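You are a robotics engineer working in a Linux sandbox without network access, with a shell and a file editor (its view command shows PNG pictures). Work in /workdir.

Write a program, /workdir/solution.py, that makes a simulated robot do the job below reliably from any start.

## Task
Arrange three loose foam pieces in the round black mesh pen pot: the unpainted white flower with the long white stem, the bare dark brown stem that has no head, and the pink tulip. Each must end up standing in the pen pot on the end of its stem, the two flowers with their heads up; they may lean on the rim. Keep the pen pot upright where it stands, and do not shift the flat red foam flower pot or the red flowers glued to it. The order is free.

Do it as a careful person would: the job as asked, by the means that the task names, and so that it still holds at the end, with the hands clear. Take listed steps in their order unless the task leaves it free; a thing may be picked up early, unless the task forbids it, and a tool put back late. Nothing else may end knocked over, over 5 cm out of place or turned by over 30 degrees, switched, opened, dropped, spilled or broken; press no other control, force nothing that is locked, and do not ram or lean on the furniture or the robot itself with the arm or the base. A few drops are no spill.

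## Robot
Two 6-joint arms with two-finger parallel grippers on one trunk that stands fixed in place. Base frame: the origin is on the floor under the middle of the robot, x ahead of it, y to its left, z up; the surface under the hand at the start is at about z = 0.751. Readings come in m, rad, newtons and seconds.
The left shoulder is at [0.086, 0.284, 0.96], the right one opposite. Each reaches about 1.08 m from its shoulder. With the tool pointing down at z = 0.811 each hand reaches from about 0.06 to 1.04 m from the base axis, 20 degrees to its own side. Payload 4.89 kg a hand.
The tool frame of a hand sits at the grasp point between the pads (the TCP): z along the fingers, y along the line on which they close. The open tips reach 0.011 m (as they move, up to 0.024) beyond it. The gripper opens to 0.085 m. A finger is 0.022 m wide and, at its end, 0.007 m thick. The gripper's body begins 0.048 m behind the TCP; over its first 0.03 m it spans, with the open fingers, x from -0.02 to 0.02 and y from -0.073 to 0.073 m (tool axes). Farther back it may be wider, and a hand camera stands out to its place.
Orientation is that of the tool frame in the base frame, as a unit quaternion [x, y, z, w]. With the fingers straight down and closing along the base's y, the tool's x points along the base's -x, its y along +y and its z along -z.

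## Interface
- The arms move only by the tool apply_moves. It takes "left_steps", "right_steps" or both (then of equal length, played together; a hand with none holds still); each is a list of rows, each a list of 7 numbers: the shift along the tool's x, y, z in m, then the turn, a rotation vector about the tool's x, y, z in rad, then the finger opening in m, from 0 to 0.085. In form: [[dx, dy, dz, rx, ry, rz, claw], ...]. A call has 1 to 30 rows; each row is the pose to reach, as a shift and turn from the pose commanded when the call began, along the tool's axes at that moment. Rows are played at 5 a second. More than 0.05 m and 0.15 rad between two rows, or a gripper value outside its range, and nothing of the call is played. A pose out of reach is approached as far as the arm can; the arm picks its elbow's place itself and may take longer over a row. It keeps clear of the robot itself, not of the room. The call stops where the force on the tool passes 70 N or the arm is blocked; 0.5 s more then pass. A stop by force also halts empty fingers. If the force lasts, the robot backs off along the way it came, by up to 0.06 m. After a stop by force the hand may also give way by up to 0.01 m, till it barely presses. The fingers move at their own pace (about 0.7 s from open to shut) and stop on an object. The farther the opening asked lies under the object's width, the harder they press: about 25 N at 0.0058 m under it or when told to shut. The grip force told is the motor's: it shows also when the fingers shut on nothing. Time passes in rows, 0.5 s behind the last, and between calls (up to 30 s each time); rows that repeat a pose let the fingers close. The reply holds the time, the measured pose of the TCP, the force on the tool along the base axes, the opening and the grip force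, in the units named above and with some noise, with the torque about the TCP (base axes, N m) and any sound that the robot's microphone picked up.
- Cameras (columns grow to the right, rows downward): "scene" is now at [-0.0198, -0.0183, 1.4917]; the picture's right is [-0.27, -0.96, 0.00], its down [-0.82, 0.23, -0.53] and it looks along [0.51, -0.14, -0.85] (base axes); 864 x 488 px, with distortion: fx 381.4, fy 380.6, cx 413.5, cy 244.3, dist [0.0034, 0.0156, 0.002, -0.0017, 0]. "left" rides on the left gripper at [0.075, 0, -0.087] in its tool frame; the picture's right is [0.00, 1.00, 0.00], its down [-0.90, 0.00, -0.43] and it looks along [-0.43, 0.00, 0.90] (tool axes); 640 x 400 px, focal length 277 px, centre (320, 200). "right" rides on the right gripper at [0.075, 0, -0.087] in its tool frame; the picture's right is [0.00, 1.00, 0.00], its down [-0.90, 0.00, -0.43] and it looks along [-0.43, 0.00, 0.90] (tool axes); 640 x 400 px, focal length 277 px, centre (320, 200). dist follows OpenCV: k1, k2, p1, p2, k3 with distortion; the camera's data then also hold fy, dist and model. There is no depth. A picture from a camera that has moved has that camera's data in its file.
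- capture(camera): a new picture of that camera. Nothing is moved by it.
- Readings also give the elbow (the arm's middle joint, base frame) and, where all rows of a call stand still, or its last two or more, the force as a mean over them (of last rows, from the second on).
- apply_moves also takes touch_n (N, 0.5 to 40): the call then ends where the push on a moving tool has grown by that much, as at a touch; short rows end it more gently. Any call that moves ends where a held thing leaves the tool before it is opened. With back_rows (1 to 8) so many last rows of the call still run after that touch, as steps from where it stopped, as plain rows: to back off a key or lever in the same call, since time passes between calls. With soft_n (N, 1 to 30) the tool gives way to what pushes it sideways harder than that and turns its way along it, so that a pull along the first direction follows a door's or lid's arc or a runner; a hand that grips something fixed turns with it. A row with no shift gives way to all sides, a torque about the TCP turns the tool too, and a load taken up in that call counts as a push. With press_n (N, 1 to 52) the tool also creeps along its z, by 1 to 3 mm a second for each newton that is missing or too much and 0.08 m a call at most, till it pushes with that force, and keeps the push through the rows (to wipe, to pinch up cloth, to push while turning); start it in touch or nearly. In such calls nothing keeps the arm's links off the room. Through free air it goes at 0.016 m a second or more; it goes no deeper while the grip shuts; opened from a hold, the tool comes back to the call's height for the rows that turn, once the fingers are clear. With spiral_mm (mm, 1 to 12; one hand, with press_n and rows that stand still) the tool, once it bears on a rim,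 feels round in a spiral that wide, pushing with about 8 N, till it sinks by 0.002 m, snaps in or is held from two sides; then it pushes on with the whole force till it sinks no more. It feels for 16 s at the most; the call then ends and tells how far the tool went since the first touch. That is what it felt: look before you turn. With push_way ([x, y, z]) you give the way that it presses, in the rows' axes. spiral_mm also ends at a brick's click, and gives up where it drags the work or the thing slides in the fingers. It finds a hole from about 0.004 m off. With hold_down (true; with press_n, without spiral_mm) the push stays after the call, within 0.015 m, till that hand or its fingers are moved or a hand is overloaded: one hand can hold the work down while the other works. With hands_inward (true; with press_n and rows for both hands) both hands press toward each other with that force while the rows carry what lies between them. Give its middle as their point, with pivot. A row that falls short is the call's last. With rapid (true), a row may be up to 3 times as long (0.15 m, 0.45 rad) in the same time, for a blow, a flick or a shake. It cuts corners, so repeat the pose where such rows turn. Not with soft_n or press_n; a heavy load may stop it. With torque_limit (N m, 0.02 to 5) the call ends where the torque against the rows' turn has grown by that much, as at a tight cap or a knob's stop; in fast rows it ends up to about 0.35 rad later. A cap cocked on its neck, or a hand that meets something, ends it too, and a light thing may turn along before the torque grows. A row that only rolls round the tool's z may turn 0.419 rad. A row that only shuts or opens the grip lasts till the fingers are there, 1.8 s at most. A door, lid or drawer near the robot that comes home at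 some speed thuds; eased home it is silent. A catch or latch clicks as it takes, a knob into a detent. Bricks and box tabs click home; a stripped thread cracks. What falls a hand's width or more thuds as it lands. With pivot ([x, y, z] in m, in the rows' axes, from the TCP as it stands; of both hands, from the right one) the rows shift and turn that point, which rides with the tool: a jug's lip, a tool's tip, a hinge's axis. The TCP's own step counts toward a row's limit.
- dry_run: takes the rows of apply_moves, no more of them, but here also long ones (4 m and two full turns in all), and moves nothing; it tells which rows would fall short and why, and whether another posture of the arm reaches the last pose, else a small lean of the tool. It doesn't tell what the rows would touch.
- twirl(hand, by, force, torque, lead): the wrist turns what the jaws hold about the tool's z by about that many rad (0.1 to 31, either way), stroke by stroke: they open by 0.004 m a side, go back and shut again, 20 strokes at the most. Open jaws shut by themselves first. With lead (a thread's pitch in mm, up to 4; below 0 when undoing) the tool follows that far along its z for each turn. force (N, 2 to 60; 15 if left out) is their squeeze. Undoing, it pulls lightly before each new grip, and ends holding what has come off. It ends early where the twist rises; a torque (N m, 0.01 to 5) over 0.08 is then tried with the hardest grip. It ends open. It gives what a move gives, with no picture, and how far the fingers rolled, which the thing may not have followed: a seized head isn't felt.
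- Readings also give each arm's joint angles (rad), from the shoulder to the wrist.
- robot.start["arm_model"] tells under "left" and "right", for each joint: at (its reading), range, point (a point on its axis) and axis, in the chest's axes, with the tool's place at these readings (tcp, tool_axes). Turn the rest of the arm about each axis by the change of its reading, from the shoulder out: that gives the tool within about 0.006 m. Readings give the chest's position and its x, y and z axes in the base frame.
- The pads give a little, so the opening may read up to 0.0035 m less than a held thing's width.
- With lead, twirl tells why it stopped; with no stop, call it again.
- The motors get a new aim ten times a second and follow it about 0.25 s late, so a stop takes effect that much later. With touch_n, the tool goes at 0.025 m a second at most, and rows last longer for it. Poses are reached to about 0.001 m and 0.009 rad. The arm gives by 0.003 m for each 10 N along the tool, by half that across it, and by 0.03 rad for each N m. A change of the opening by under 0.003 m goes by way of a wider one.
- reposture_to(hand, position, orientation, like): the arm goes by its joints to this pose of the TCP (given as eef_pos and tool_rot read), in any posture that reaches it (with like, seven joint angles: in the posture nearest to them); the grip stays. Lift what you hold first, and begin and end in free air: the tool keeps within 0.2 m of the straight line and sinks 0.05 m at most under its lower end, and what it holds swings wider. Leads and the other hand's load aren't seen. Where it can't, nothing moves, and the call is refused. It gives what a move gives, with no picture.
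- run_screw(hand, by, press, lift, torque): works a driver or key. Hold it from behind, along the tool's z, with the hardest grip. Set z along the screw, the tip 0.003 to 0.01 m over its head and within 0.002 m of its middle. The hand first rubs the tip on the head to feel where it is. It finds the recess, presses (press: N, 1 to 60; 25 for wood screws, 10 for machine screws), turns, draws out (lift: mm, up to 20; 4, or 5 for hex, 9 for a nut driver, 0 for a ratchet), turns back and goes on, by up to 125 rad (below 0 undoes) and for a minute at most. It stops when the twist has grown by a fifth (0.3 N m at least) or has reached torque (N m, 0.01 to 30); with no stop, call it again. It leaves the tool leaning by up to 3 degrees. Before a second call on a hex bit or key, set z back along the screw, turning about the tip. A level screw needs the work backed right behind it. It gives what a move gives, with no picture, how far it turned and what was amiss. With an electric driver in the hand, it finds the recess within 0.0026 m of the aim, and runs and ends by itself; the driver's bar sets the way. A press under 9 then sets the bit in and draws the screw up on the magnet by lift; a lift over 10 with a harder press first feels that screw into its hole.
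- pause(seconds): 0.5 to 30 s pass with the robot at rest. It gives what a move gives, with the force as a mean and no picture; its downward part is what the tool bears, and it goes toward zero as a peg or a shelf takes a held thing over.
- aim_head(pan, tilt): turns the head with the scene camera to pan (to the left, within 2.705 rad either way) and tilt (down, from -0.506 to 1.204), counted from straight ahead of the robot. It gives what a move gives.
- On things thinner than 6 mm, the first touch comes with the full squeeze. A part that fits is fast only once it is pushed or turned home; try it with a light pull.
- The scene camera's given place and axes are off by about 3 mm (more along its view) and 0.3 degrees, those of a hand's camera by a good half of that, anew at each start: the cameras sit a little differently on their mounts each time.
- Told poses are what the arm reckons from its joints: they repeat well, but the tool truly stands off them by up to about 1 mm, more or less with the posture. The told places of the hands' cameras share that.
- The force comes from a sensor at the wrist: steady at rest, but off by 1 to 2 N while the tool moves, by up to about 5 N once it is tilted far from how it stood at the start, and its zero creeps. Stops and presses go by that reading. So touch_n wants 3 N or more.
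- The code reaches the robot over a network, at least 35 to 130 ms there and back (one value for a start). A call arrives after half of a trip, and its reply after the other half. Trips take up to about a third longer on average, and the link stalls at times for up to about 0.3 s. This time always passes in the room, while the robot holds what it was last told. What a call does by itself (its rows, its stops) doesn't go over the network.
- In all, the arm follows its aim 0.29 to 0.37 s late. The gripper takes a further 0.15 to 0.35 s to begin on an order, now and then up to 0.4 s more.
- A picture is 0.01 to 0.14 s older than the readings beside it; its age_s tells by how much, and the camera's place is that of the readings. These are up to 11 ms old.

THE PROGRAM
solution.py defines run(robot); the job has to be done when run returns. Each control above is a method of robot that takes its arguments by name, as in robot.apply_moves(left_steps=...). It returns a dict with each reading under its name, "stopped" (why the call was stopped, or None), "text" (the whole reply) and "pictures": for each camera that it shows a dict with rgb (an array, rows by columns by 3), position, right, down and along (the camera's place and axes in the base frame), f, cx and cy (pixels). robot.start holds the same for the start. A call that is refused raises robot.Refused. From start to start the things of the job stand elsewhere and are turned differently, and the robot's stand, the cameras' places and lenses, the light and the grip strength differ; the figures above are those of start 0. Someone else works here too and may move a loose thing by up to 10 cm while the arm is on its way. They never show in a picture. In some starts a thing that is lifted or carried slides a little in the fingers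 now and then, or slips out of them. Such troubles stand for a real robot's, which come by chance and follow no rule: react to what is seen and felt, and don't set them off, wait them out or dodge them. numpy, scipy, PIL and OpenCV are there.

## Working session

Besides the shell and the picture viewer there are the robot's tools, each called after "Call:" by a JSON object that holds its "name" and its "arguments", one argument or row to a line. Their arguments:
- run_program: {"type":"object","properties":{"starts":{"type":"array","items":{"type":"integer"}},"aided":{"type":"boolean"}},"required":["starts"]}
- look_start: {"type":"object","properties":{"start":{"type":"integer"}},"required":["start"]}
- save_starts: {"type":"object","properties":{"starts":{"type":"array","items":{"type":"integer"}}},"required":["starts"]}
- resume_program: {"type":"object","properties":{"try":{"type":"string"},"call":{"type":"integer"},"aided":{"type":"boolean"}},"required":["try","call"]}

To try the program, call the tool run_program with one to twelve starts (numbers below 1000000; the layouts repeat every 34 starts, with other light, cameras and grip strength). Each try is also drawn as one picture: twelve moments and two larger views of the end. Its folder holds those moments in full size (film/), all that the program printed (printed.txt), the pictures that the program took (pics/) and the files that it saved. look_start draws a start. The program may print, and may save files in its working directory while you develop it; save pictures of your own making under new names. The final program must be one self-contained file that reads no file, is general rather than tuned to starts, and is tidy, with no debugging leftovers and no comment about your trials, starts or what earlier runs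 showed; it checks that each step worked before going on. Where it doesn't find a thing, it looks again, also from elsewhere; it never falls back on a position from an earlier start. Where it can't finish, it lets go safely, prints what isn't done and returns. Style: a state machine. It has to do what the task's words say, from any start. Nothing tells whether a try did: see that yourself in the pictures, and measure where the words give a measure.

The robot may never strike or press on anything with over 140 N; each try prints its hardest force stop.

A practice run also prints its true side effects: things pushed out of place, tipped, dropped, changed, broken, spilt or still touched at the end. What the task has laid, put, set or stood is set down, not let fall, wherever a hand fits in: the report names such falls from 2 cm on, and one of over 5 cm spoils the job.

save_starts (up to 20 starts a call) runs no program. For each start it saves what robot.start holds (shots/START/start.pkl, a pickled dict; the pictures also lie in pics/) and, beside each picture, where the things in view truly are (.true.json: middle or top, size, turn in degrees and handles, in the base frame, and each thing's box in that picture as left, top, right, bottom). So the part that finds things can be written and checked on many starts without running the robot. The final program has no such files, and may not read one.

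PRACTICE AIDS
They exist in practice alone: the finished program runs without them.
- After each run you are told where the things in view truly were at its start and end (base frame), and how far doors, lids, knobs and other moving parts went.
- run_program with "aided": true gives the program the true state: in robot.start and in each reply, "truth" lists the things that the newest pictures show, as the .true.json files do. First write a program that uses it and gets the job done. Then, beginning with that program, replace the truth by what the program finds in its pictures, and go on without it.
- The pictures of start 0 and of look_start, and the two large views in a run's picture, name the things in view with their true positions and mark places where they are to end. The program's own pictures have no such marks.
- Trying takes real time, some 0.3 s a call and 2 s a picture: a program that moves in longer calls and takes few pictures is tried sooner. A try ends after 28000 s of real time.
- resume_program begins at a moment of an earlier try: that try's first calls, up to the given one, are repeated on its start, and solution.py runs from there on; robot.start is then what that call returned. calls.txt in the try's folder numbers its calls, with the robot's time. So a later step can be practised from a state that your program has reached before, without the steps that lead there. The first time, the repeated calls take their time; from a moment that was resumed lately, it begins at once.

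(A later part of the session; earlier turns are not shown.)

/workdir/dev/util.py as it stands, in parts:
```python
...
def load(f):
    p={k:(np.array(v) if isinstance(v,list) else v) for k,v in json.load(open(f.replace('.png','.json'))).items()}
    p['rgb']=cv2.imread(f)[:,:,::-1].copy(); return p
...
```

```bash
cd /workdir; ls; ls dev runs; cat dev/p1_base.py
```

```text
dev
pics
runs
shots
solution.py
start0
dev:
base0.py
dbg.py
exp_head.py
m0.png
m12.png
m18.png
m24.png
m30.png
m6.png
mont.py
p1_base.py
p2_vision.py
shapes0.py
t1.py
t2.py
t3.py
t4.py
t5.py
util.py
z.png

runs:
003_start1
004_start1
005_start1
005_start35
006_start1
"""Stand a pink tulip, a white flower and a bare brown stem in a mesh pen pot.

Each piece is found by fitting its outline to the pictures and is gripped gently by
its stem. Over the pot the free hand's camera measures how it sits in the fingers.
It is then lowered beside the pieces already there, leant on the rim and let go.
The state machine is the class Job at the end of the file.

Lengths are in m, angles in rad, and a pose is a 4 x 4 matrix (or a stack of them).
"""
from collections import namedtuple
from itertools import product

import cv2
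import numpy as np
from numpy.linalg import inv, norm
from scipy.spatial.transform import Rotation

SIDES = ("left", "right")
X, Y, Z = np.eye(3)

TABLE = 0.750
CLUTTER_TOP = TABLE + 0.105
POT_FLOOR = TABLE + 0.004
POT_RIM = TABLE + 0.098
POT_INSIDE = 0.037
POT_OUTSIDE = 0.040

WIDE_OPEN = 0.085
FINGER_HALF_WIDTH = 0.011

RANDOM = np.random.default_rng(0)


# ---------------------------------------------------------------------- geometry

def unit(v):
    return v / np.maximum(norm(v, axis=-1, keepdims=True), 1e-12)


def dot(a, b):
    return np.sum(a * b, axis=-1)


def heading(angle):
    """Level unit vector at this angle from the x axis."""
    return np.stack([np.cos(angle), np.sin(angle), np.zeros_like(angle)], -1)


def rotation(vector):
    vector = np.asarray(vector, float)
    return Rotation.from_rotvec(vector.reshape(-1, 3)).as_matrix().reshape(*vector.shape, 3)


def turn_of(poses):
    """Rotation vector of each pose."""
    turns = Rotation.from_matrix(poses[..., :3, :3].reshape(-1, 3, 3)).as_rotvec()
    return turns.reshape(*poses.shape[:-2], 3)


def pose_of(axes, place=(0, 0, 0)):
    place = np.asarray(place, float)
    poses = np.zeros(np.broadcast_shapes(axes.shape[:-2], place.shape[:-1]) + (4, 4))
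    poses[..., :3, :3], poses[..., :3, 3], poses[..., 3, 3] = axes, place, 1
    return poses


def shift(by):
    return pose_of(np.eye(3), by)


def carry(poses, points):
    """Points (n, 3) given in the frame of each pose, as (..., n, 3) in the outer frame."""
    return points @ np.swapaxes(poses[..., :3, :3], -1, -2) + poses[..., None, :3, 3]


def between(start, end, step=0.04, turn=0.12):
    """Evenly spaced poses from just after start up to end."""
    change = inv(start) @ end
    slide, twist = change[:3, 3], turn_of(change)
    count = int(max(norm(slide) / step, norm(twist) / turn)) + 1
    share = np.arange(1, count + 1)[:, None] / count
    return start @ pose_of(rotation(share * twist), share * slide)


def through(poses, step=0.04, turn=0.12):
    """A finely spaced path that starts after the first pose and visits the others."""
    return np.concatenate([between(a, b, step, turn) for a, b in zip(poses, poses[1:])])


class Balls(namedtuple("Balls", "centres radii")):
    """A solid as a union of balls: centres (..., n, 3) and radii (n)."""

    def part(self, which):
        return Balls(self.centres[..., which, :], self.radii[which])

    def at(self, poses):
        return Balls(carry(poses, self.centres), self.radii)

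    @staticmethod
    def union(solids):
        return Balls(np.concatenate([s.centres for s in solids], -2),
                     np.concatenate([s.radii for s in solids]))

    def lowest(self):
        return np.min(self.centres[..., 2] - self.radii, -1)

    def gap(self, other):
        a, b = self.centres.astype(np.float32), other.centres.astype(np.float32)
        squares = a @ np.swapaxes(-2 * b, -1, -2)
        squares += dot(a, a)[..., :, None]
        squares += dot(b, b)[..., None, :]
        apart = np.sqrt(np.abs(squares)) - other.radii.astype(np.float32)
        return np.min(apart.min(-1) - self.radii, -1)

    def gap_to_pot(self, pot):
        beside = norm(self.centres[..., :2] - pot[:2], axis=-1) - POT_OUTSIDE
        above = self.centres[..., 2] - POT_RIM
        outside = np.hypot(np.maximum(beside, 0), np.maximum(above, 0))
        return np.min(outside + np.minimum(np.maximum(beside, above), 0) - self.radii, -1)


def climb(score, spread, rounds=14, crowd=160):
    """Maximise score(steps) near the zero step by the cross-entropy method."""
    spread = np.asarray(spread, float)
    middle, scatter = np.zeros(len(spread)), np.eye(len(spread))
    for number in range(rounds):
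        tried = RANDOM.multivariate_normal(middle, scatter, crowd * (3 if number < 2 else 1))
        best = tried[np.argsort(-score(tried * spread))[:crowd // 8]]
        scatter = 0.25 * scatter + 0.75 * (best - middle).T @ (best - middle) / len(best)
        middle = best.mean(0)
    return middle * spread


# ------------------------------------------------------------------------ shapes

PALE, PAINT, PINK, MESH = range(4)      # the colour cues of a View
STALK, FOOT, TOP = range(3)             # the parts of an outline
FLIPS = pose_of(rotation(np.pi * np.array([0 * Z, Z, X, Y])))    # the last two: face down


class Shape:
    """A flat foam cut-out: x runs from foot to top, z out of the front face.

    It is given in mm: the stem as rows of (x, y, width), the head as a polygon, and the
    places for a grip as values of x.
    """

    def __init__(self, name, stem, thickness, front, grips, head=(), head_cue=PALE):
        self.name, self.front, self.head_cue = name, front, head_cue
        self.stem = np.array(stem) / 1000
        self.head = np.array([(x, y, 0) for x, y in head]).reshape(-1, 3) / 1000
        self.thickness = thickness / 1000
        self.grips = np.array(grips) / 1000
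        first, last = self.stem[[0, -1], 0]
        self.stations = np.linspace(first, last, round((last - first) / 0.01) + 1)
        self.spine = self.middle(self.stations)
        self.bend = np.sign(self.tangent(last)[1] - self.tangent(first)[1])
        self.balls = self._fill()
        self.outline = self._trace()

    def middle(self, x):
        return np.stack([x, np.interp(x, *self.stem[:, :2].T), np.zeros_like(x)], -1)

    def width(self, x):
        return np.interp(x, *self.stem[:, ::2].T)

    def tangent(self, x):
        ends = np.clip([x - 0.012, x + 0.012], *self.stem[[0, -1], 0])
        return unit(self.middle(ends[1]) - self.middle(ends[0]))

    def _fill(self):
        stalk = Balls(self.spine, self.width(self.stations) / 2)
        if not len(self.head):
            return stalk
        centre = (self.head.min(0) + self.head.max(0)) / 2
        ring = np.vstack([centre + 0.7 * (self.head[::2] - centre), centre])
        return Balls.union([stalk, Balls(ring, np.full(len(ring), 0.013))])

    def _trace(self):
        """Outline samples: points, outward normals, room behind the edge, weights, parts."""
        samples = []
        for x, side in product(self.stations[1:-1], (1, -1)):
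            out = side * np.cross(Z, self.tangent(x))
            samples.append((self.middle(x) + out * self.width(x) / 2, out, self.width(x), 1, STALK))
        ends = [(self.stations[0], -1, FOOT)] + [(self.stations[-1], 1, TOP)] * (not len(self.head))
        for (x, way, part), across in product(ends, (-0.003, 0.003)):
            samples.append((self.middle(x) + across * Y, way * self.tangent(x), 0.03, 2.5, part))
        for a, b in zip(self.head, self.head[1:]):
            count = int(norm(b - a) / 0.014) + 1
            for share in (np.arange(count) + 0.5) / count:
                samples.append((a + share * (b - a), np.cross(Z, unit(b - a)), 0.012, 0.7, TOP))
        return [np.array(column) for column in zip(*samples)]

    def probes(self, eye, focal):
        """Point pairs that straddle the edges which show from this eye (shape's frame).

        Returns inner points, outer points, the cue that should be stronger at the inner
        one, weights and parts.
        """
        points, normals, room, weights, parts = self.outline
        in_head = (parts == TOP) & bool(len(self.head))
        face_cues = np.where(in_head, self.head_cue, self.front if eye[2] > 0 else PALE)
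        flank_cues = np.where(in_head, self.head_cue, PALE)
        plain = face_cues == flank_cues
        points = points + np.copysign(self.thickness / 2, eye[2]) * Z
        rays = eye - points
        pixel = norm(rays, axis=1) / focal
        across = unit(np.cross(np.cross(Z, normals), rays))
        across *= np.where(dot(across, normals) < 0, -1, 1)[:, None]
        face = room * dot(across, normals)
        depth = self.thickness * np.abs(across[:, 2])
        flank = depth * (dot(rays, normals) > 0)
        edges = [(plain * flank, 1, face + plain * depth, face_cues),
                 (flank, 1, ~plain * flank, flank_cues),
                 (0 * flank, -1, ~plain * flank, flank_cues)]
        pairs = []
        for (offset, way, band, cues), share in product(edges, (0, 0.2, 0.42)):
            edge = points + offset[:, None] * across
            reach = way * np.maximum(share * band, 0.9 * pixel)[:, None] * across
            pairs.append((edge - reach, edge + reach, cues,
                          weights * np.clip(band / pixel / 3 - 0.4, 0, 1), parts))
        columns = [np.concatenate(column) for column in zip(*pairs)]
        return [column[columns[3] > 0] for column in columns]


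TULIP = Shape(
    "pink tulip", thickness=12, front=PAINT, head_cue=PINK, grips=(-18,),
    stem=[(-174, 27.8, 14.5), (-130, 28.7, 15), (-85, 29, 15.5), (-55, 26.9, 16),
          (-25, 22.4, 16.5), (5, 17, 17), (35, 11, 17), (65, 5.6, 17), (83, 2.9, 17)],
    head=[(86, 12.5), (93.5, 20.6), (107, 25.1), (122, 26.3), (140, 24.5), (155, 21.5),
          (172.4, 19.1), (164.3, 10.1), (172.4, -0.4), (162, -9.4), (168, -19.6),
          (157, -28.3), (160.4, -38.8), (140, -37), (122, -34), (104, -28.6), (92, -20.5),
          (84.5, -10)])
WHITE_FLOWER = Shape(
    "white flower", thickness=10, front=PALE, grips=(30, 5, 55, -15),
    stem=[(-166, -9.1, 13.5), (-130, -13.6, 13.5), (-100, -16, 13.5), (-70, -17.5, 13.5),
          (-40, -18.1, 13.5), (-10, -17.2, 13.5), (20, -14.8, 13.5), (50, -11.5, 13.5),
          (92, -6.4, 13.5)],
    head=[(92, 0.5), (96.5, 12.5), (104, 20), (119, 27), (134, 31.4), (148, 37), (125, 17),
          (163, 16.7), (132, 3.8), (149, 3), (168, -1.3), (131, -9.4), (146, -12),
          (165.5, -19.6), (131.6, -23), (153, -37.3), (135.5, -33), (119, -32.8),
          (104, -27.4), (93.5, -14.5)])
BROWN_STEM = Shape(
    "brown stem", thickness=10, front=PAINT, grips=(55, 75, 40),
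    stem=[(x, 14 * (1 - (x / 110.5) ** 2), 14.5) for x in np.linspace(-110.5, 110.5, 13)])
```

```bash
cd /workdir; cat dev/p2_vision.py; echo ------; cat dev/dbg.py; echo ------; cat dev/util.py; echo -----; cat dev/t5.py; echo ----; cat dev/mont.py
```

```text
# ------------------------------------------------------------------------ vision

Match = namedtuple("Match", "score parts shown")


class View:
    """A picture as maps of colour cues, with the robot's own body blanked out.

    The cues are made of logarithms and are only compared between neighbouring points,
    so exposure, shade and colour cast cancel.
    """

    def __init__(self, picture, mount_error=(0, 0, 0), body=None):
        self.axes = np.array([picture["right"], picture["down"], picture["along"]], float)
        self.eye = np.array(picture["position"], float) + np.asarray(mount_error) @ self.axes
        self.focal = np.array([picture["f"], picture.get("fy", picture["f"])])
        self.centre = np.array([picture["cx"], picture["cy"]]) - 0.5
        self.lens = np.array(picture.get("dist", np.zeros(5)), float)
        smooth = cv2.GaussianBlur(np.asarray(picture["rgb"], np.float32), (0, 0), 0.6)
        red, green, blue = cv2.split(np.log(smooth + 6))
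        light, warm, cool = (red + green + blue) / 3, red - green, blue - green
        purple = warm + cool
        self.cues = cv2.merge([
            (0.3 * green + 0.7 * blue) / 0.55,
            (np.minimum(purple, np.maximum(1.1 - purple, 0)) - 0.12 * light) / 0.2,
            2 * np.clip((cool - 0.2 * warm + 0.14) / 0.14, 0, 1) * np.clip(5 * warm - 1.7, 0, 1),
            (blue - 0.5 * (red + green) - 0.25 * light) / 0.35])
        if body is not None:
            self._blank(body)

    def _blank(self, body, cell=4):
        rows, columns = self.cues.shape[:2]
        pixels = np.mgrid[cell / 2:columns:cell, cell / 2:rows:cell].T
        ideal = cv2.undistortPoints(((pixels - self.centre) / self.focal).reshape(-1, 1, 2),
                                    np.eye(3), self.lens)[:, 0]
        rays = unit(np.c_[ideal, np.ones(len(ideal))]) @ self.axes
        to_balls = body.centres - self.eye
        grazing = dot(to_balls, to_balls) - body.radii ** 2
        hidden = (rays @ to_balls[grazing > 0].T > np.sqrt(grazing[grazing > 0])).any(1)
        hidden = hidden.reshape(pixels.shape[:2]).astype(np.uint8)
        self.cues[cv2.resize(hidden, (columns, rows)) > 0] = np.nan

    def pixels(self, points):
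        local = ((points - self.eye) @ self.axes.T).astype(np.float32)
        depth = np.maximum(local[..., 2], 1e-4)
        x, y = np.clip(local[..., 0] / depth, -2, 2), np.clip(local[..., 1] / depth, -2, 2)
        if self.lens.any():
            k1, k2, p1, p2, k3 = self.lens.tolist()
            r2 = np.minimum(x * x + y * y, 3)
            radial = 1 + r2 * (k1 + r2 * (k2 + r2 * k3))
            x, y = (x * radial + 2 * p1 * x * y + p2 * (r2 + 2 * x * x),
                    y * radial + p1 * (r2 + 2 * y * y) + 2 * p2 * x * y)
        (fx, fy), (cx, cy) = self.focal.tolist(), self.centre.tolist()
        return fx * x + cx, fy * y + cy

    def cues_at(self, points):
        """Cues (a, b, 4) where points (a, b, 3) show; NaN where they are out of sight."""
        return cv2.remap(self.cues, *self.pixels(points), cv2.INTER_LINEAR,
                         borderValue=(np.nan,) * 4)

    def contrast(self, poses, inner, outer, cues):
        """For each pose and pair, from -1 to 1: is the cue stronger at the inner point?"""
        step = self.cues_at(carry(poses, inner)) - self.cues_at(carry(poses, outer))
        return np.tanh(step[:, np.arange(len(inner)), cues])


def mean_shown(values, weights):
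    """Weighted mean of the values that are not NaN, or NaN if too few are left."""
    shown = ~np.isnan(values)
    if weights[shown].sum() <= 0.2 * weights.sum():
        return np.nan
    return np.average(values[shown], weights=weights[shown])


def find_mount_error(picture, tool):
    """How far a hand camera sits from its told place, from the edges of the open pads."""
    (near, far), (back, tip) = (0.0443, 0.0494), (-0.0265, 0.0078)
    edges = [(y, z, way, 0) for y, way in ((near, -1), (far, 1))
             for z in np.linspace(back + 0.002, tip - 0.002, 6)]
    edges += [(y, z, 0, way) for z, way in ((back, -1.5), (tip, 2))
              for y in np.linspace(near + 0.001, far - 0.001, 4)]
    points, reach = np.array([[(FINGER_HALF_WIDTH, side * y, z), (0, side * size * dy, size * dz)]
                              for (y, z, dy, dz), side, size
                              in product(edges, (1, -1), (0.0003, 0.001))]).swapaxes(0, 1)
    view = View(picture)

    def score(errors):
        found = view.contrast(shift(-errors @ view.axes) @ tool, points - reach, points + reach, PALE)
        return np.abs(np.nan_to_num(found)).mean(1)

    errors = np.array([climb(score, (0.0015, 0.0015, 0.0025)) for _ in range(3)])
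    return errors[np.argmax(score(errors))]


def sight_piece(view, shape, centre, radius, faces):
    """Likely level poses of a shape within radius of centre and at its height, best first."""
    cell, half = 0.004, np.array([52, 14])
    ticks = np.arange(-radius - 0.2, radius + 0.2, cell, dtype=np.float32)

    def cells(points):
        return np.round(points[:, :2] / cell).astype(np.int32) + half

    def stencil(draw, points, *style):
        return draw(np.zeros(2 * half[::-1] + 1, np.float32), [cells(points)], *style)

    patterns = []
    for flip in faces:
        line = stencil(cv2.polylines, carry(flip, shape.spine), False, 1)
        ends = [(shape.stations[0], -1)] + [(shape.stations[-1], 1)] * (not len(shape.head))
        beyond = sum(stencil(cv2.polylines, carry(flip, shape.middle(x) + way * np.outer(
            (0.008, 0.03), shape.tangent(x))), False, 1) for x, way in ends)
        blob = None
        if len(shape.head):
            head = stencil(cv2.fillPoly, carry(flip, shape.head), 1)
            ring = cv2.dilate(head, np.ones((7, 7))) - cv2.dilate(head, np.ones((3, 3)))
            blob = head / head.sum() - ring / ring.sum()
        patterns.append((flip, line / line.sum(), 2 * beyond / line.sum(), blob))

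    found = []
    for yaw in np.radians(np.arange(0, 180, 3)):
        axes = rotation(yaw * Z)
        grid = centre + ticks[None, :, None] * axes[:, 0] + ticks[:, None, None] * axes[:, 1]
        cues = view.cues_at(grid)
        strips = cues[..., [PALE, PAINT]]
        ridges = np.nan_to_num(np.tanh(strips - np.maximum(np.roll(strips, 4, 0),
                                                           np.roll(strips, -4, 0))))
        head_map = cues[..., shape.head_cue]
        head_map = np.where(np.isnan(head_map), np.nan_to_num(head_map).sum()
                            / max(np.isfinite(head_map).sum(), 1), head_map).astype(np.float32)
        for flip, line, beyond, blob in patterns:
            ridge = np.maximum(ridges[..., shape.front if flip[2, 2] > 0 else PALE], 0)
            response = cv2.filter2D(ridge, -1, line - beyond)
            if blob is not None:
                response = (response + 0.15) * np.tanh(1.5 * cv2.filter2D(head_map, -1, blob)).clip(0)
            response[np.hypot(*np.meshgrid(ticks, ticks)) > radius] = 0
            _, peak, _, (column, row) = cv2.minMaxLoc(response)
            found.append((peak, pose_of(axes, grid[row, column]) @ flip))

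    best = []
    for peak, pose in sorted(found, key=lambda entry: -entry[0]):
        if peak > 0.15 and all(parted(shape, pose, other) > 0.035 for other in best):
            best.append(pose)
    return best[:3]


def parted(shape, pose, other):
    """The farthest that any point of the shape lies apart in two poses."""
    return norm(carry(pose, shape.balls.centres) - carry(other, shape.balls.centres), axis=-1).max(-1)


def probes_in(view, shape, pose):
    return shape.probes(carry(inv(pose), view.eye[None])[0], view.focal[0])


def match_piece(view, shape, pose):
    """How well the view bears out this pose: in all, by part, and the share in sight."""
    inner, outer, cues, weights, parts = probes_in(view, shape, pose)
    if not len(inner):
        return Match(0.0, np.full(3, np.nan), 0.0)
    found = view.contrast(pose[None], inner, outer, cues)[0]
    by_part = [mean_shown(found[parts == part], weights[parts == part]) for part in (STALK, FOOT, TOP)]
    return Match(np.nan_to_num(mean_shown(found, weights)), np.array(by_part),
                 np.average(~np.isnan(found), weights=weights))


def fit_piece(views, shape, guess, slide, turn, pivot=(0, 0, 0), tries=2):
    """The pose near guess whose edges suit the views best.

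    slide and turn are the expected errors along and about the shape's own axes.
    """
    spread = np.r_[np.broadcast_to(slide, 3), np.broadcast_to(turn, 3)] + 1e-6
    pivot = shift(pivot)

    def moved(pose, steps):
        return pose @ pivot @ pose_of(rotation(steps[..., 3:]), steps[..., :3]) @ inv(pivot)

    def scorer(around):
        probes = [(view, probes_in(view, shape, moved(guess, around))) for view in views]

        def score(steps):
            steps = around + steps
            poses = moved(guess, steps)
            total = -0.004 * dot(steps / spread, steps / spread)
            for view, (inner, outer, cues, weights, _) in probes:
                if len(inner):
                    found = np.nan_to_num(view.contrast(poses, inner, outer, cues), nan=0.2)
                    total += np.maximum(found, -0.2) @ weights / weights.sum()
            return total
        return score

    results = []
    for _ in range(tries):
        rough = climb(scorer(np.zeros(6)), spread, rounds=9)
        score = scorer(rough)
        fine = climb(score, np.minimum(spread / 2, (0.003, 0.002, 0.002, 0.08, 0.015, 0.015)),
                     rounds=9, crowd=96)
        results.append((score(fine[None])[0], rough + fine))
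    return moved(guess, max(results, key=lambda entry: entry[0])[1])


def pot_contrast(view, places):
    """Contrast at the edge of the pot's dark floor and on both sides of its rim."""
    ring = heading(np.linspace(0, 2 * np.pi, 28, endpoint=False))
    rim = (POT_OUTSIDE - 0.0012, POT_RIM - TABLE - 0.002)
    pairs = [((POT_OUTSIDE - reach, 0.003), (POT_OUTSIDE + 0.001 + reach, 0.003))
             for reach in (0.001, 0.004, 0.009)]
    pairs += [(rim, (rim[0] + reach, rim[1])) for reach in (-0.005, 0.003, 0.007)]
    inner, outer = (np.concatenate([radius * ring + height * Z for radius, height in side])
                    for side in zip(*pairs))
    return view.contrast(shift(places), inner, outer, MESH)


def match_pot(view, place):
    found = pot_contrast(view, place[None])[0]
    return np.nan_to_num(mean_shown(found, np.ones(len(found))))


def fit_pot(views, guess, slide):
    def score(steps):
        places = guess + steps @ [X, Y]
        return sum(np.nan_to_num(pot_contrast(view, places)).mean(1) for view in views)
    return guess + climb(score, (slide, slide), rounds=8, crowd=64) @ [X, Y]


def sight_pot(view, centre, radius):
    """Likely places of the pot within radius of centre, best first."""
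    ticks = np.arange(-radius, radius, 0.006)
    grid = np.stack(np.meshgrid(centre[0] + ticks, centre[1] + ticks, TABLE), -1)[:, :, 0]
    scores = np.concatenate([np.nan_to_num(pot_contrast(view, row)).mean(1) for row in grid])
    places, best = grid.reshape(-1, 3), []
    while len(best) < 3 and scores.max() > 0.12:
        best.append(fit_pot([view], places[np.argmax(scores)], 0.004))
        scores[norm(places - best[-1], axis=1) < 0.06] = 0
    return sorted(best, key=lambda place: -match_pot(view, place))


------
import sys,glob,time,pickle,json,os
sys.path.insert(0,'/workdir/dev')
for _f in sorted(glob.glob('/workdir/dev/p[0-9]_*.py')): exec(compile(open(_f).read(),_f,'exec'))
from util import load,rect,grid
from mont import mont
np.set_printoptions(precision=3,suppress=True,linewidth=200)
def draw(im,view,shape,pose,col=(0,255,0),k=1):
    pts=shape.outline[0]
    for z,c in((1,col),(-1,(0,200,255))):
        u,v=view.pixels(carry(pose,pts+z*Z*shape.thickness/2))
        for a,b in zip(u,v): cv2.circle(im,(int(((a+.5)*k-.5)*16),int(((b+.5)*k-.5)*16)),10*k,c,-1,cv2.LINE_AA,4)
def drawpot(im,view,p,k=1):
    for h in(0,.098):
        u,v=view.pixels(p+heading(np.linspace(0,6.28,20))*.04+h*Z)
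        for a,b in zip(u,v): cv2.circle(im,(int(((a+.5)*k-.5)*16),int(((b+.5)*k-.5)*16)),10*k,(255,0,255),-1,cv2.LINE_AA,4)
RT=Rotation.from_matrix([[-0.9988, -0.016, 0.0459], [0.0329, -0.918, 0.3951], [0.0358, 0.3961, 0.9175]]).as_matrix()
def shot_truth(i):
    t={}
    for c in ['scene','left','right']:
        for a in json.load(open(f'/workdir/shots/{i}/pics/000_{c}.true.json'))['things']: t[a['name']]=a
    return truth_poses(t)
def truth_poses(t):
    o={}
    a=t['foam stem'];o[BROWN_STEM]=pose_of(rotation(np.radians(a['yaw'])*Z),a['centre'])@pose_of(rotation(-.044*Z))
    a=t['unpainted foam flower'];o[WHITE_FLOWER]=pose_of(rotation(np.radians(a['yaw']+90)*Z),a['centre'])
    o[TULIP]=pose_of(RT,t['foam tulip']['centre'])
    a=t.get('pen pot');o['pot']=None if a is None else np.r_[a.get('centre',a.get('top'))[:2],TABLE]
    return o
------
import json,cv2,numpy as np
from scipy.spatial.transform import Rotation as Rot
def load(f):
    p={k:(np.array(v) if isinstance(v,list) else v) for k,v in json.load(open(f.replace('.png','.json'))).items()}
    p['rgb']=cv2.imread(f)[:,:,::-1].copy(); return p
def proj(p,X):
    d=np.asarray(X)-p['position']; z=d@p['along']; x=d@p['right']/z; y=d@p['down']/z
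    if 'dist' in p:
        k1,k2,p1,p2,k3=p['dist']; r=x*x+y*y; s=1+k1*r+k2*r*r+k3*r**3
        x,y=x*s+2*p1*x*y+p2*(r+2*x*x),y*s+p1*(r+2*y*y)+2*p2*x*y
    return np.stack([p['f']*x+p['cx'],p.get('fy',p['f'])*y+p['cy']],-1)
def rect(p,c,R,xr,yr,z,res=.0003,off=-.5):
    xs=np.arange(xr[0],xr[1],res); ys=np.arange(yr[1],yr[0],-res)
    X,Y=np.meshgrid(xs,ys); P=np.stack([X,Y,X*0+z],-1)@R.T+c
    uv=(proj(p,P)+off).astype(np.float32)
    return cv2.remap(p['rgb'],uv[...,0],uv[...,1],cv2.INTER_CUBIC)
def grid(im,xr,yr,res=.0003):
    im=im.copy()
    for x in np.arange(np.ceil(xr[0]*100),xr[1]*100):
        for y in np.arange(np.ceil(yr[0]*100),yr[1]*100):
            cv2.circle(im,(round((x/100-xr[0])/res),round((yr[1]-y/100)/res)),2 if x%5==0 and y%5==0 else 1,(0,255,255),-1)
    return im
-----
from dbg import *
for i in range(34):
    T=shot_truth(i);p=load(f'../shots/{i}/pics/000_scene.png');v=View(p);s=f'{i} ';t=time.time()
    c=sight_pot(v,[.5,0],.45)
    s+=f"pot {c[0][:2]} {None if T['pot'] is None else round(norm(c[0]-T['pot'])*1000)} {np.array([match_pot(v,a) for a in c]).round(2)} {time.time()-t:.1f}s"
    for sh,z in((TULIP,.8),(WHITE_FLOWER,.757),(BROWN_STEM,.757)):
        t=time.time();c=sight_piece(v,sh,np.array([.5,0,z]),.65,FLIPS[:2]);t=time.time()-t
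        c=[fit_piece([v],sh,a,(.005,.004,.0),(.3*(sh is TULIP),0,.04),tries=1) for a in c]
        s+=f" | {sh.name[:5]} "+' '.join(f"{min(parted(sh,a@f,T[sh]) for f in [FLIPS[0],FLIPS[3]])*1000:.0f}:{match_piece(v,sh,a).score:.2f}" for a in c)
    print(s,f'{t:.1f}s',flush=True)
----
import sys,cv2,numpy as np,os
def mont(files,out,cols=3,w=640,h=400,gamma=1.0):
    ims=[]
    for f in files:
        im=cv2.imread(f) if isinstance(f,str) else f
        im=cv2.resize(im,(w,h),interpolation=cv2.INTER_AREA if im.shape[1]>w else cv2.INTER_CUBIC)
        if gamma!=1: im=(255*(im/255.)**gamma).astype(np.uint8)
        if isinstance(f,str): cv2.putText(im,os.path.basename(f),(5,15),0,.5,(0,255,255),1)
        ims.append(im)
    while len(ims)%cols: ims.append(np.zeros_like(ims[0]))
    cv2.imwrite(out,np.vstack([np.hstack(ims[i:i+cols]) for i in range(0,len(ims),cols)]))
if __name__=='__main__': mont(sys.argv[2:],'/workdir/dev/z.png',int(sys.argv[1]),gamma=float(os.environ.get('G',1)))
```

```bash
cd /workdir; cat solution.py | head -150; python3 dev/mont.py 2 shots/2/pics/000_scene.png shots/17/pics/000_scene.png shots/20/pics/000_scene.png shots/5/pics/000_scene.png; python3 -c "
import pickle;s=pickle.load(open('shots/0/start.pkl','rb'));print(s.keys());print(s['arm_model'])"; cat shots/0/pics/000_scene.true.json | head -c 3500
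```

```text
import numpy as np, pickle, time
from scipy.spatial.transform import Rotation as Rot
CAM_P=np.array([0.075,0,-0.087])
CAM_R=np.array([[0,1,0],[-0.903,0,-0.4295],[-0.4295,0,0.903]]).T
def unit(v):
    v=np.asarray(v,float); return v/np.linalg.norm(v)
class B:
    def __init__(s,robot):
        s.r=robot; s.last=robot.start; s.log=[]
        s.p={h:np.array(robot.start[h+'_eef_pos']) for h in('left','right')}
        s.R={h:Rot.from_quat(robot.start[h+'_tool_rot']).as_matrix() for h in('left','right')}
        s.g={'left':.085,'right':.085}
    def move(s,h,p=None,R=None,g=None,step=.045,turn=.14,hold=0,**kw):
        p=s.p[h] if p is None else np.array(p,float); R=s.R[h] if R is None else R
        if g is not None: s.g[h]=g
        d=s.R[h].T@(p-s.p[h]); w=Rot.from_matrix(s.R[h].T@R).as_rotvec()
        n=max(1,int(np.ceil(max(np.linalg.norm(d)/step,np.linalg.norm(w)/turn))))
        if n>30:
            s.move(h,(p+s.p[h])/2,s.R[h]@Rot.from_rotvec(w/2).as_matrix(),step=step,turn=turn,**kw)
            if s.last['stopped']: return s.last
            return s.move(h,p,R,step=step,turn=turn,**kw)
        rows=[[*(d*k/n),*(w*k/n),s.g[h]] for k in range(1,n+1)]
        rows+=[rows[-1]]*hold
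        t=time.time()
        o=s.last=s.r.apply_moves(**{h+'_steps':[[float(x) for x in r] for r in rows]},**kw)
        s.p[h],s.R[h]=p,R
        pm=np.array(o[h+'_eef_pos']);Rm=Rot.from_quat(o[h+'_tool_rot']).as_matrix()
        print(h,'t',o['clock'],'to',p.round(4),'err',((pm-p)*1000).round(1),Rot.from_matrix(R.T@Rm).as_rotvec().round(4),'F',o[h+'_contact_force'],'open',o[h+'_opening'],o[h+'_finger_force'],'q',o[h+'_joint angles'],o['stopped'],list(o['pictures']),round(time.time()-t,1))
        if o['stopped']: s.p[h],s.R[h]=pm,Rm
        return o
    def snap(s,c,tag):
        o=s.last=s.r.capture(camera=c); s.log.append((tag,c,dict(o))); return o
    def look(s,h,target,direction,dist,az,tag):
        a=unit(direction); down=np.array([np.cos(az),np.sin(az),0.]); down=unit(down-a*(a@down))
        R=Rot.from_matrix(np.column_stack([np.cross(down,a),down,a])@CAM_R.T).as_matrix()
        s.move(h,np.array(target)-a*dist-R@CAM_P,R); return s.snap(h,tag)
    def save(s): pickle.dump(s.log,open('log.pkl','wb'))
def _px(pts,off=0,k=1): return np.array([[(-.19+u*.0003)*k,(.05-(v-off)*.0003)*k] for u,v in pts])
SP={'white':(_px([(80,197),(200,212),(300,220),(400,225),(500,227),(600,224),(700,216),(800,205),(940,188)]),.0135,.010,1),
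'stem':(_px([(272,484),(350,471),(450,459),(550,454),(650,456),(750,465),(850,480),(930,498),(1000,516)],334,1.012),.014,.010,-1),
'tulip':(_px([(52,74),(200,71),(350,70),(450,77),(550,92),(650,110),(750,130),(850,148),(908,157)]),.015,.012,-1)}
HEAD={'white':_px([(940,165),(955,125),(980,100),(1030,77),(1080,62),(1126,44),(1051,110),(1177,111),(1073,154),(1130,157),(1194,171),(1069,198),(1120,207),(1185,232),(1072,243),(1143,291),(1085,277),(1030,276),(980,258),(945,215)]),
'tulip':_px([(920,125),(945,98),(990,83),(1040,79),(1100,85),(1150,95),(1208,103),(1181,133),(1208,168),(1173,198),(1193,232),(1157,261),(1168,296),(1100,290),(1040,280),(980,262),(940,235),(915,200)])}
def T(R,p):
    M=np.eye(4);M[:3,:3]=R;M[:3,3]=p;return M
inv=np.linalg.inv
def spine(n,x):
    s=SP[n][0]; return np.array([x,np.interp(x,s[:,0],s[:,1]),0])
def grasp(n,x,beta,low):
    t=unit(spine(n,x+.012)-spine(n,x-.012)); N=np.array([0,0,1.])
    z=-N*np.cos(beta)-t*np.sin(beta); X=-t*np.cos(beta)+N*np.sin(beta)
    return T(np.column_stack([X,np.cross(z,X),z]),spine(n,x)+N*low-z*.0238+X*.011)
def lane_pose(n,P,az,off,a,lean,h=0):
    s,w,th,c=SP[n]; l=np.array([np.cos(az),np.sin(az),0]);Z=np.array([0,0,1.]); m=np.cross(Z,l)
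    X=Z*np.cos(lean)+l*np.sin(lean); Y=c*(l*np.cos(lean)-Z*np.sin(lean))
    R=np.column_stack([X,Y,np.cross(X,Y)])
    return T(R,np.array([P[0],P[1],.754+.006+h])+l*a+m*off-R@spine(n,s[0,0]))
def rest(n,P,az,off):
    s,w,th,c=SP[n]; half=np.sqrt(.036**2-(abs(off)+th/2)**2); a=-half+w/2+.001
    pts=np.array([spine(n,x) for x in np.linspace(s[0,0],s[-1,0],50)])
    for lean in np.arange(0,1,.005):
        M=lane_pose(n,[0,0],0,0,a,lean); q=pts@M[:3,:3].T+M[:3,3]
        if np.interp(.848,q[:,2],q[:,0])+w/2/np.cos(lean)>half-.001: break
    print(n,'a',a,'lean',np.degrees(lean)); return a,lean
def run(robot):
    b=B(robot)
    def go(h,M,**k): return b.move(h,M[:3,3],M[:3,:3],**k)
    def up(M,d): return T(M[:3,:3],M[:3,3]+[0,0,d])
    def back(M,d): return T(M[:3,:3],M[:3,3]-M[:3,2]*d)
    def tr_(c,tag):
        o=b.snap(c,tag)
        for t in o['truth']:
            if t['name'] in('unpainted foam flower','foam stem','foam tulip','pen pot') and 'centre' in t: print('   TRUE',tag,t['name'],t['centre'],t['yaw'],t['tilt'],t['foot_top_z'])
    P=[0.414,0.008,0.8]
    poses={'white':T(Rot.from_euler('z',-46,degrees=True).as_matrix(),[0.398,-0.238,0.755]),'stem':T(Rot.from_euler('z',-16,degrees=True).as_matrix(),[0.37,0.2,0.755]),
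     'tulip':T(Rot.from_matrix([[-0.9988, -0.016, 0.0459], [0.0329, -0.918, 0.3951], [0.0358, 0.3961, 0.9175]]).as_matrix(),[.698,.004,.799])}
    def sq(n,h,x,g):
        G=grasp(n,x,.6,-.004); M=poses[n]@G
        go(h,up(M,.15),g=.032); go(h,poses[n]@T(np.eye(3),[0,0,.03])@G); go(h,M,touch_n=4,step=.004)
        o=b.move(h,g=g,hold=2); print('SQ',n,round(g,4),o[h+'_opening'],o[h+'_finger_force'])
        robot.pause(seconds=3)
        b.move(h,g=.025,hold=2); go(h,up(M,.2))
    p0,R0=b.p['right'],b.R['right']
    sq('white','right',.03,.009)
    b.move('right',p0,R0)
    sq('tulip','right',-.02,0)
    sq('stem','left',.06,0)
    print({k:v for k,v in robot.dry_run(left_steps=[[0,0,-.1,0,0,0,.05],[0,0,-1.2,0,0,0,.05]]).items() if k!='truth'})
    print({k:v for k,v in robot.dry_run(left_steps=[[0,0,-.02,0,0,0,.05]]).items() if k!='truth'})
    try: print({k:v for k,v in robot.dry_run(left_steps=[[0,0,-.02,0,0,20,.05]]).items() if k!='truth'})
    except robot.Refused as e: print(e)
    try: print(robot.apply_moves(left_steps=[[0,0,-.02,0,0,20,.05]]))
    except robot.Refused as e: print(e)
dict_keys(['stopped', 'text', 'clock', 'left_eef_pos', 'left_tool_rot', 'left_contact_force', 'left_wrist_torque', 'left_opening', 'left_finger_force', 'left_joint angles', 'left_elbow', 'right_eef_pos', 'right_tool_rot', 'right_contact_force', 'right_wrist_torque', 'right_opening', 'right_finger_force', 'right_joint angles', 'right_elbow', 'chest position', 'chest axes', 'head pan, tilt', 'pictures', 'arm_model'])
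{'left': {'at': [-0.18762, 0.25168, 0.0, 1.68058, 1.93208, 1.5708, -0.18797], 'range': [[-2.96706, 2.96706], [-1.65806, 1.95477], [0.0, 0.0], [0.03491, 2.86234], [-1.15192, 4.76475], [-2.96706, 2.96706], [-3.05433, 3.05433]], 'point': [[0.06, 0.42, 0.0], [0.0857, 0.2844, 0.0], [0.0857, 0.2844, 0.0], [0.1653, 0.4329, 0.4116], [0.5255, 0.5013, 0.273], [0.5492, 0.3765, 0.273], [0.6474, 0.3951, 0.1729]], 'axis': [[0.0, 0.0, -1.0], [-0.1865, 0.9825, 0.0], [0.0, 0.0, 0.0], [-0.1865, 0.9825, 0.0], [0.1865, -0.9825, 0.0], [0.9825, 0.1865, -0.0003], [0.0003, 0.0, 1.0]], 'slides': [False, False, False, False, False, False, False], 'tcp': [0.6474, 0.3951, 0.0309], 'tool_axes': [[-1.0, 0.0003, 0.0003], [0.0003, 1.0, 0.0], [-0.0003, 0.0, -1.0]]}, 'right': {'at': [0.24923, 0.08744, 0.0, 1.59907, 1.68704, 1.5708, 0.24941], 'range': [[-2.96706, 2.96706], [-1.65806, 1.95477], [0.0, 0.0], [0.03491, 2.86234], [-1.15192, 4.76475], [-2.96706, 2.96706], [-3.05433, 3.05433]], 'point': [[0.06, -0.42, 0.0], [0.026, -0.2863, 0.0], [0.026, -0.2863, 0.0], [0.0942, -0.4041, 0.4234], [0.4716, -0.308, 0.3781], [0.4402, -0.1849, 0.3781], [0.5372, -0.1602, 0.2782]], 'axis': [[0.0, 0.0, 1.0], [-0.2467, 0.9691, 0.0], [0.0, 0.0, 0.0], [-0.2467, 0.9691, 0.0], [0.2467, -0.9691, 0.0], [-0.9691, -0.2467, -0.0006], [0.0006, 0.0001, -1.0]], 'slides': [False, False, False, False, False, False, False], 'tcp': [0.5373, -0.1602, 0.1361], 'tool_axes': [[-1.0, 0.0001, -0.0006], [0.0001, 1.0, 0.0001], [0.0006, 0.0001, -1.0]]}}
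{"time_s": 0.0, "things": [{"name": "unpainted foam flower", "centre": [0.502, -0.309, 0.755], "size": [0.074, 0.333, 0.01], "yaw": -6.0, "tilt": 0, "foot_top_z": [0.75, 0.76], "box": [403, 186, 535, 223]}, {"name": "foam stem", "centre": [0.439, 0.358, 0.755], "size": [0.224, 0.035, 0.01], "yaw": 1.0, "tilt": 0, "foot_top_z": [0.75, 0.76], "box": [170, 247, 191, 343]}, {"name": "foam tulip", "centre": [0.698, 0.004, 0.799], "size": [0.078, 0.347, 0.014], "yaw": 89.0, "tilt": 26, "foot_top_z": [0.771, 0.827], "box": [319, 107, 346, 216]}, {"name": "foam offcut", "centre": [0.679, 0.351, 0.819], "size": [0.079, 0.058, 0.016], "yaw": 96.0, "tilt": 13, "foot_top_z": [0.802, 0.836], "box": [157, 172, 195, 204]}, {"name": "foam offcut", "centre": [0.704, 0.328, 0.81], "size": [0.16, 0.097, 0.014], "yaw": 144.0, "tilt": 13, "foot_top_z": [0.782, 0.838], "box": [148, 148, 211, 203]}, {"name": "foam offcut", "centre": [0.778, 0.357, 0.828], "size": [0.094, 0.083, 0.012], "yaw": 121.0, "tilt": 16, "foot_top_z": [0.805, 0.851], "box": [151, 137, 191, 172]}, {"name": "foam offcut", "centre": [0.692, 0.417, 0.786], "size": [0.182, 0.17, 0.008], "yaw": 65.0, "tilt": 0, "foot_top_z": [0.782, 0.79], "box": [98, 166, 189, 225]}, {"name": "foam bar", "centre": [0.731, 0.428, 0.795], "size": [0.067, 0.015, 0.01], "yaw": 29.0, "tilt": 0, "foot_top_z": [0.79, 0.8], "box": [136, 174, 155, 194]}, {"name": "foam scrap", "centre": [0.74, 0.407, 0.793], "size": [0.025, 0.012, 0.006], "yaw": 102.0, "tilt": 0, "foot_top_z": [0.79, 0.796], "box": [151, 176, 162, 181]}, {"name": "foam offcut", "centre": [0.78, 0.338, 0.806], "size": [0.101, 0.074, 0.014], "yaw": 101.0, "tilt": 0, "foot_top_z": [0.799, 0.813], "box": [190, 141, 206, 154]}, {"name": "foam offcut", "centre": [0.722, 0.228, 0.823], "size":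 [0.076, 0.073, 0.016], "yaw": 94.0, "tilt": 0, "foot_top_z": [0.815, 0.831], "box": [212, 147, 249, 178]}, {"name": "foam offcut", "centre": [0.792, 0.348, 0.79], "size": [0.119, 0.09, 0.017], "yaw": 55.0, "tilt": 0, "foot_top_z": [0.782, 0.799], "box": [157, 149, 210, 172]}, {"name": "foam offcut", "centre": [0.678, 0.233, 0.789], "size": [0.142, 0.103, 0.015], "yaw": 2.0, "tilt": 0, "foot_top_z": [0.782, 0.797], "box": [209, 169, 259, 212]}, {"name": "foam offcut", "centre": [0.731, 0.222, 0.806], "size": [0.099, 0.073, 0.018], "yaw": 67.0, "tilt": 0, "foot_top_z": [0.797, 0.815], "box": [214, 150, 259, 178]}, {"name": "hot glue stick", "centre": [0.844, 0.431, 0.785], "size": [0.089, 0.007, 0.007], "yaw": 121.0, "tilt": 0, "foot_top_z": [0.782, 0.789], "box": [133, 144, 166, 164]}, {"name": "foam leaf", "centre": [0.806, 0.26, 0.786], "size": [0.053, 0.019, 0.008], "yaw": 177.0, "tilt": 0, "foot_top_z": [0.782, 0.79], "box": [217, 142, 226, 153]}]}
```

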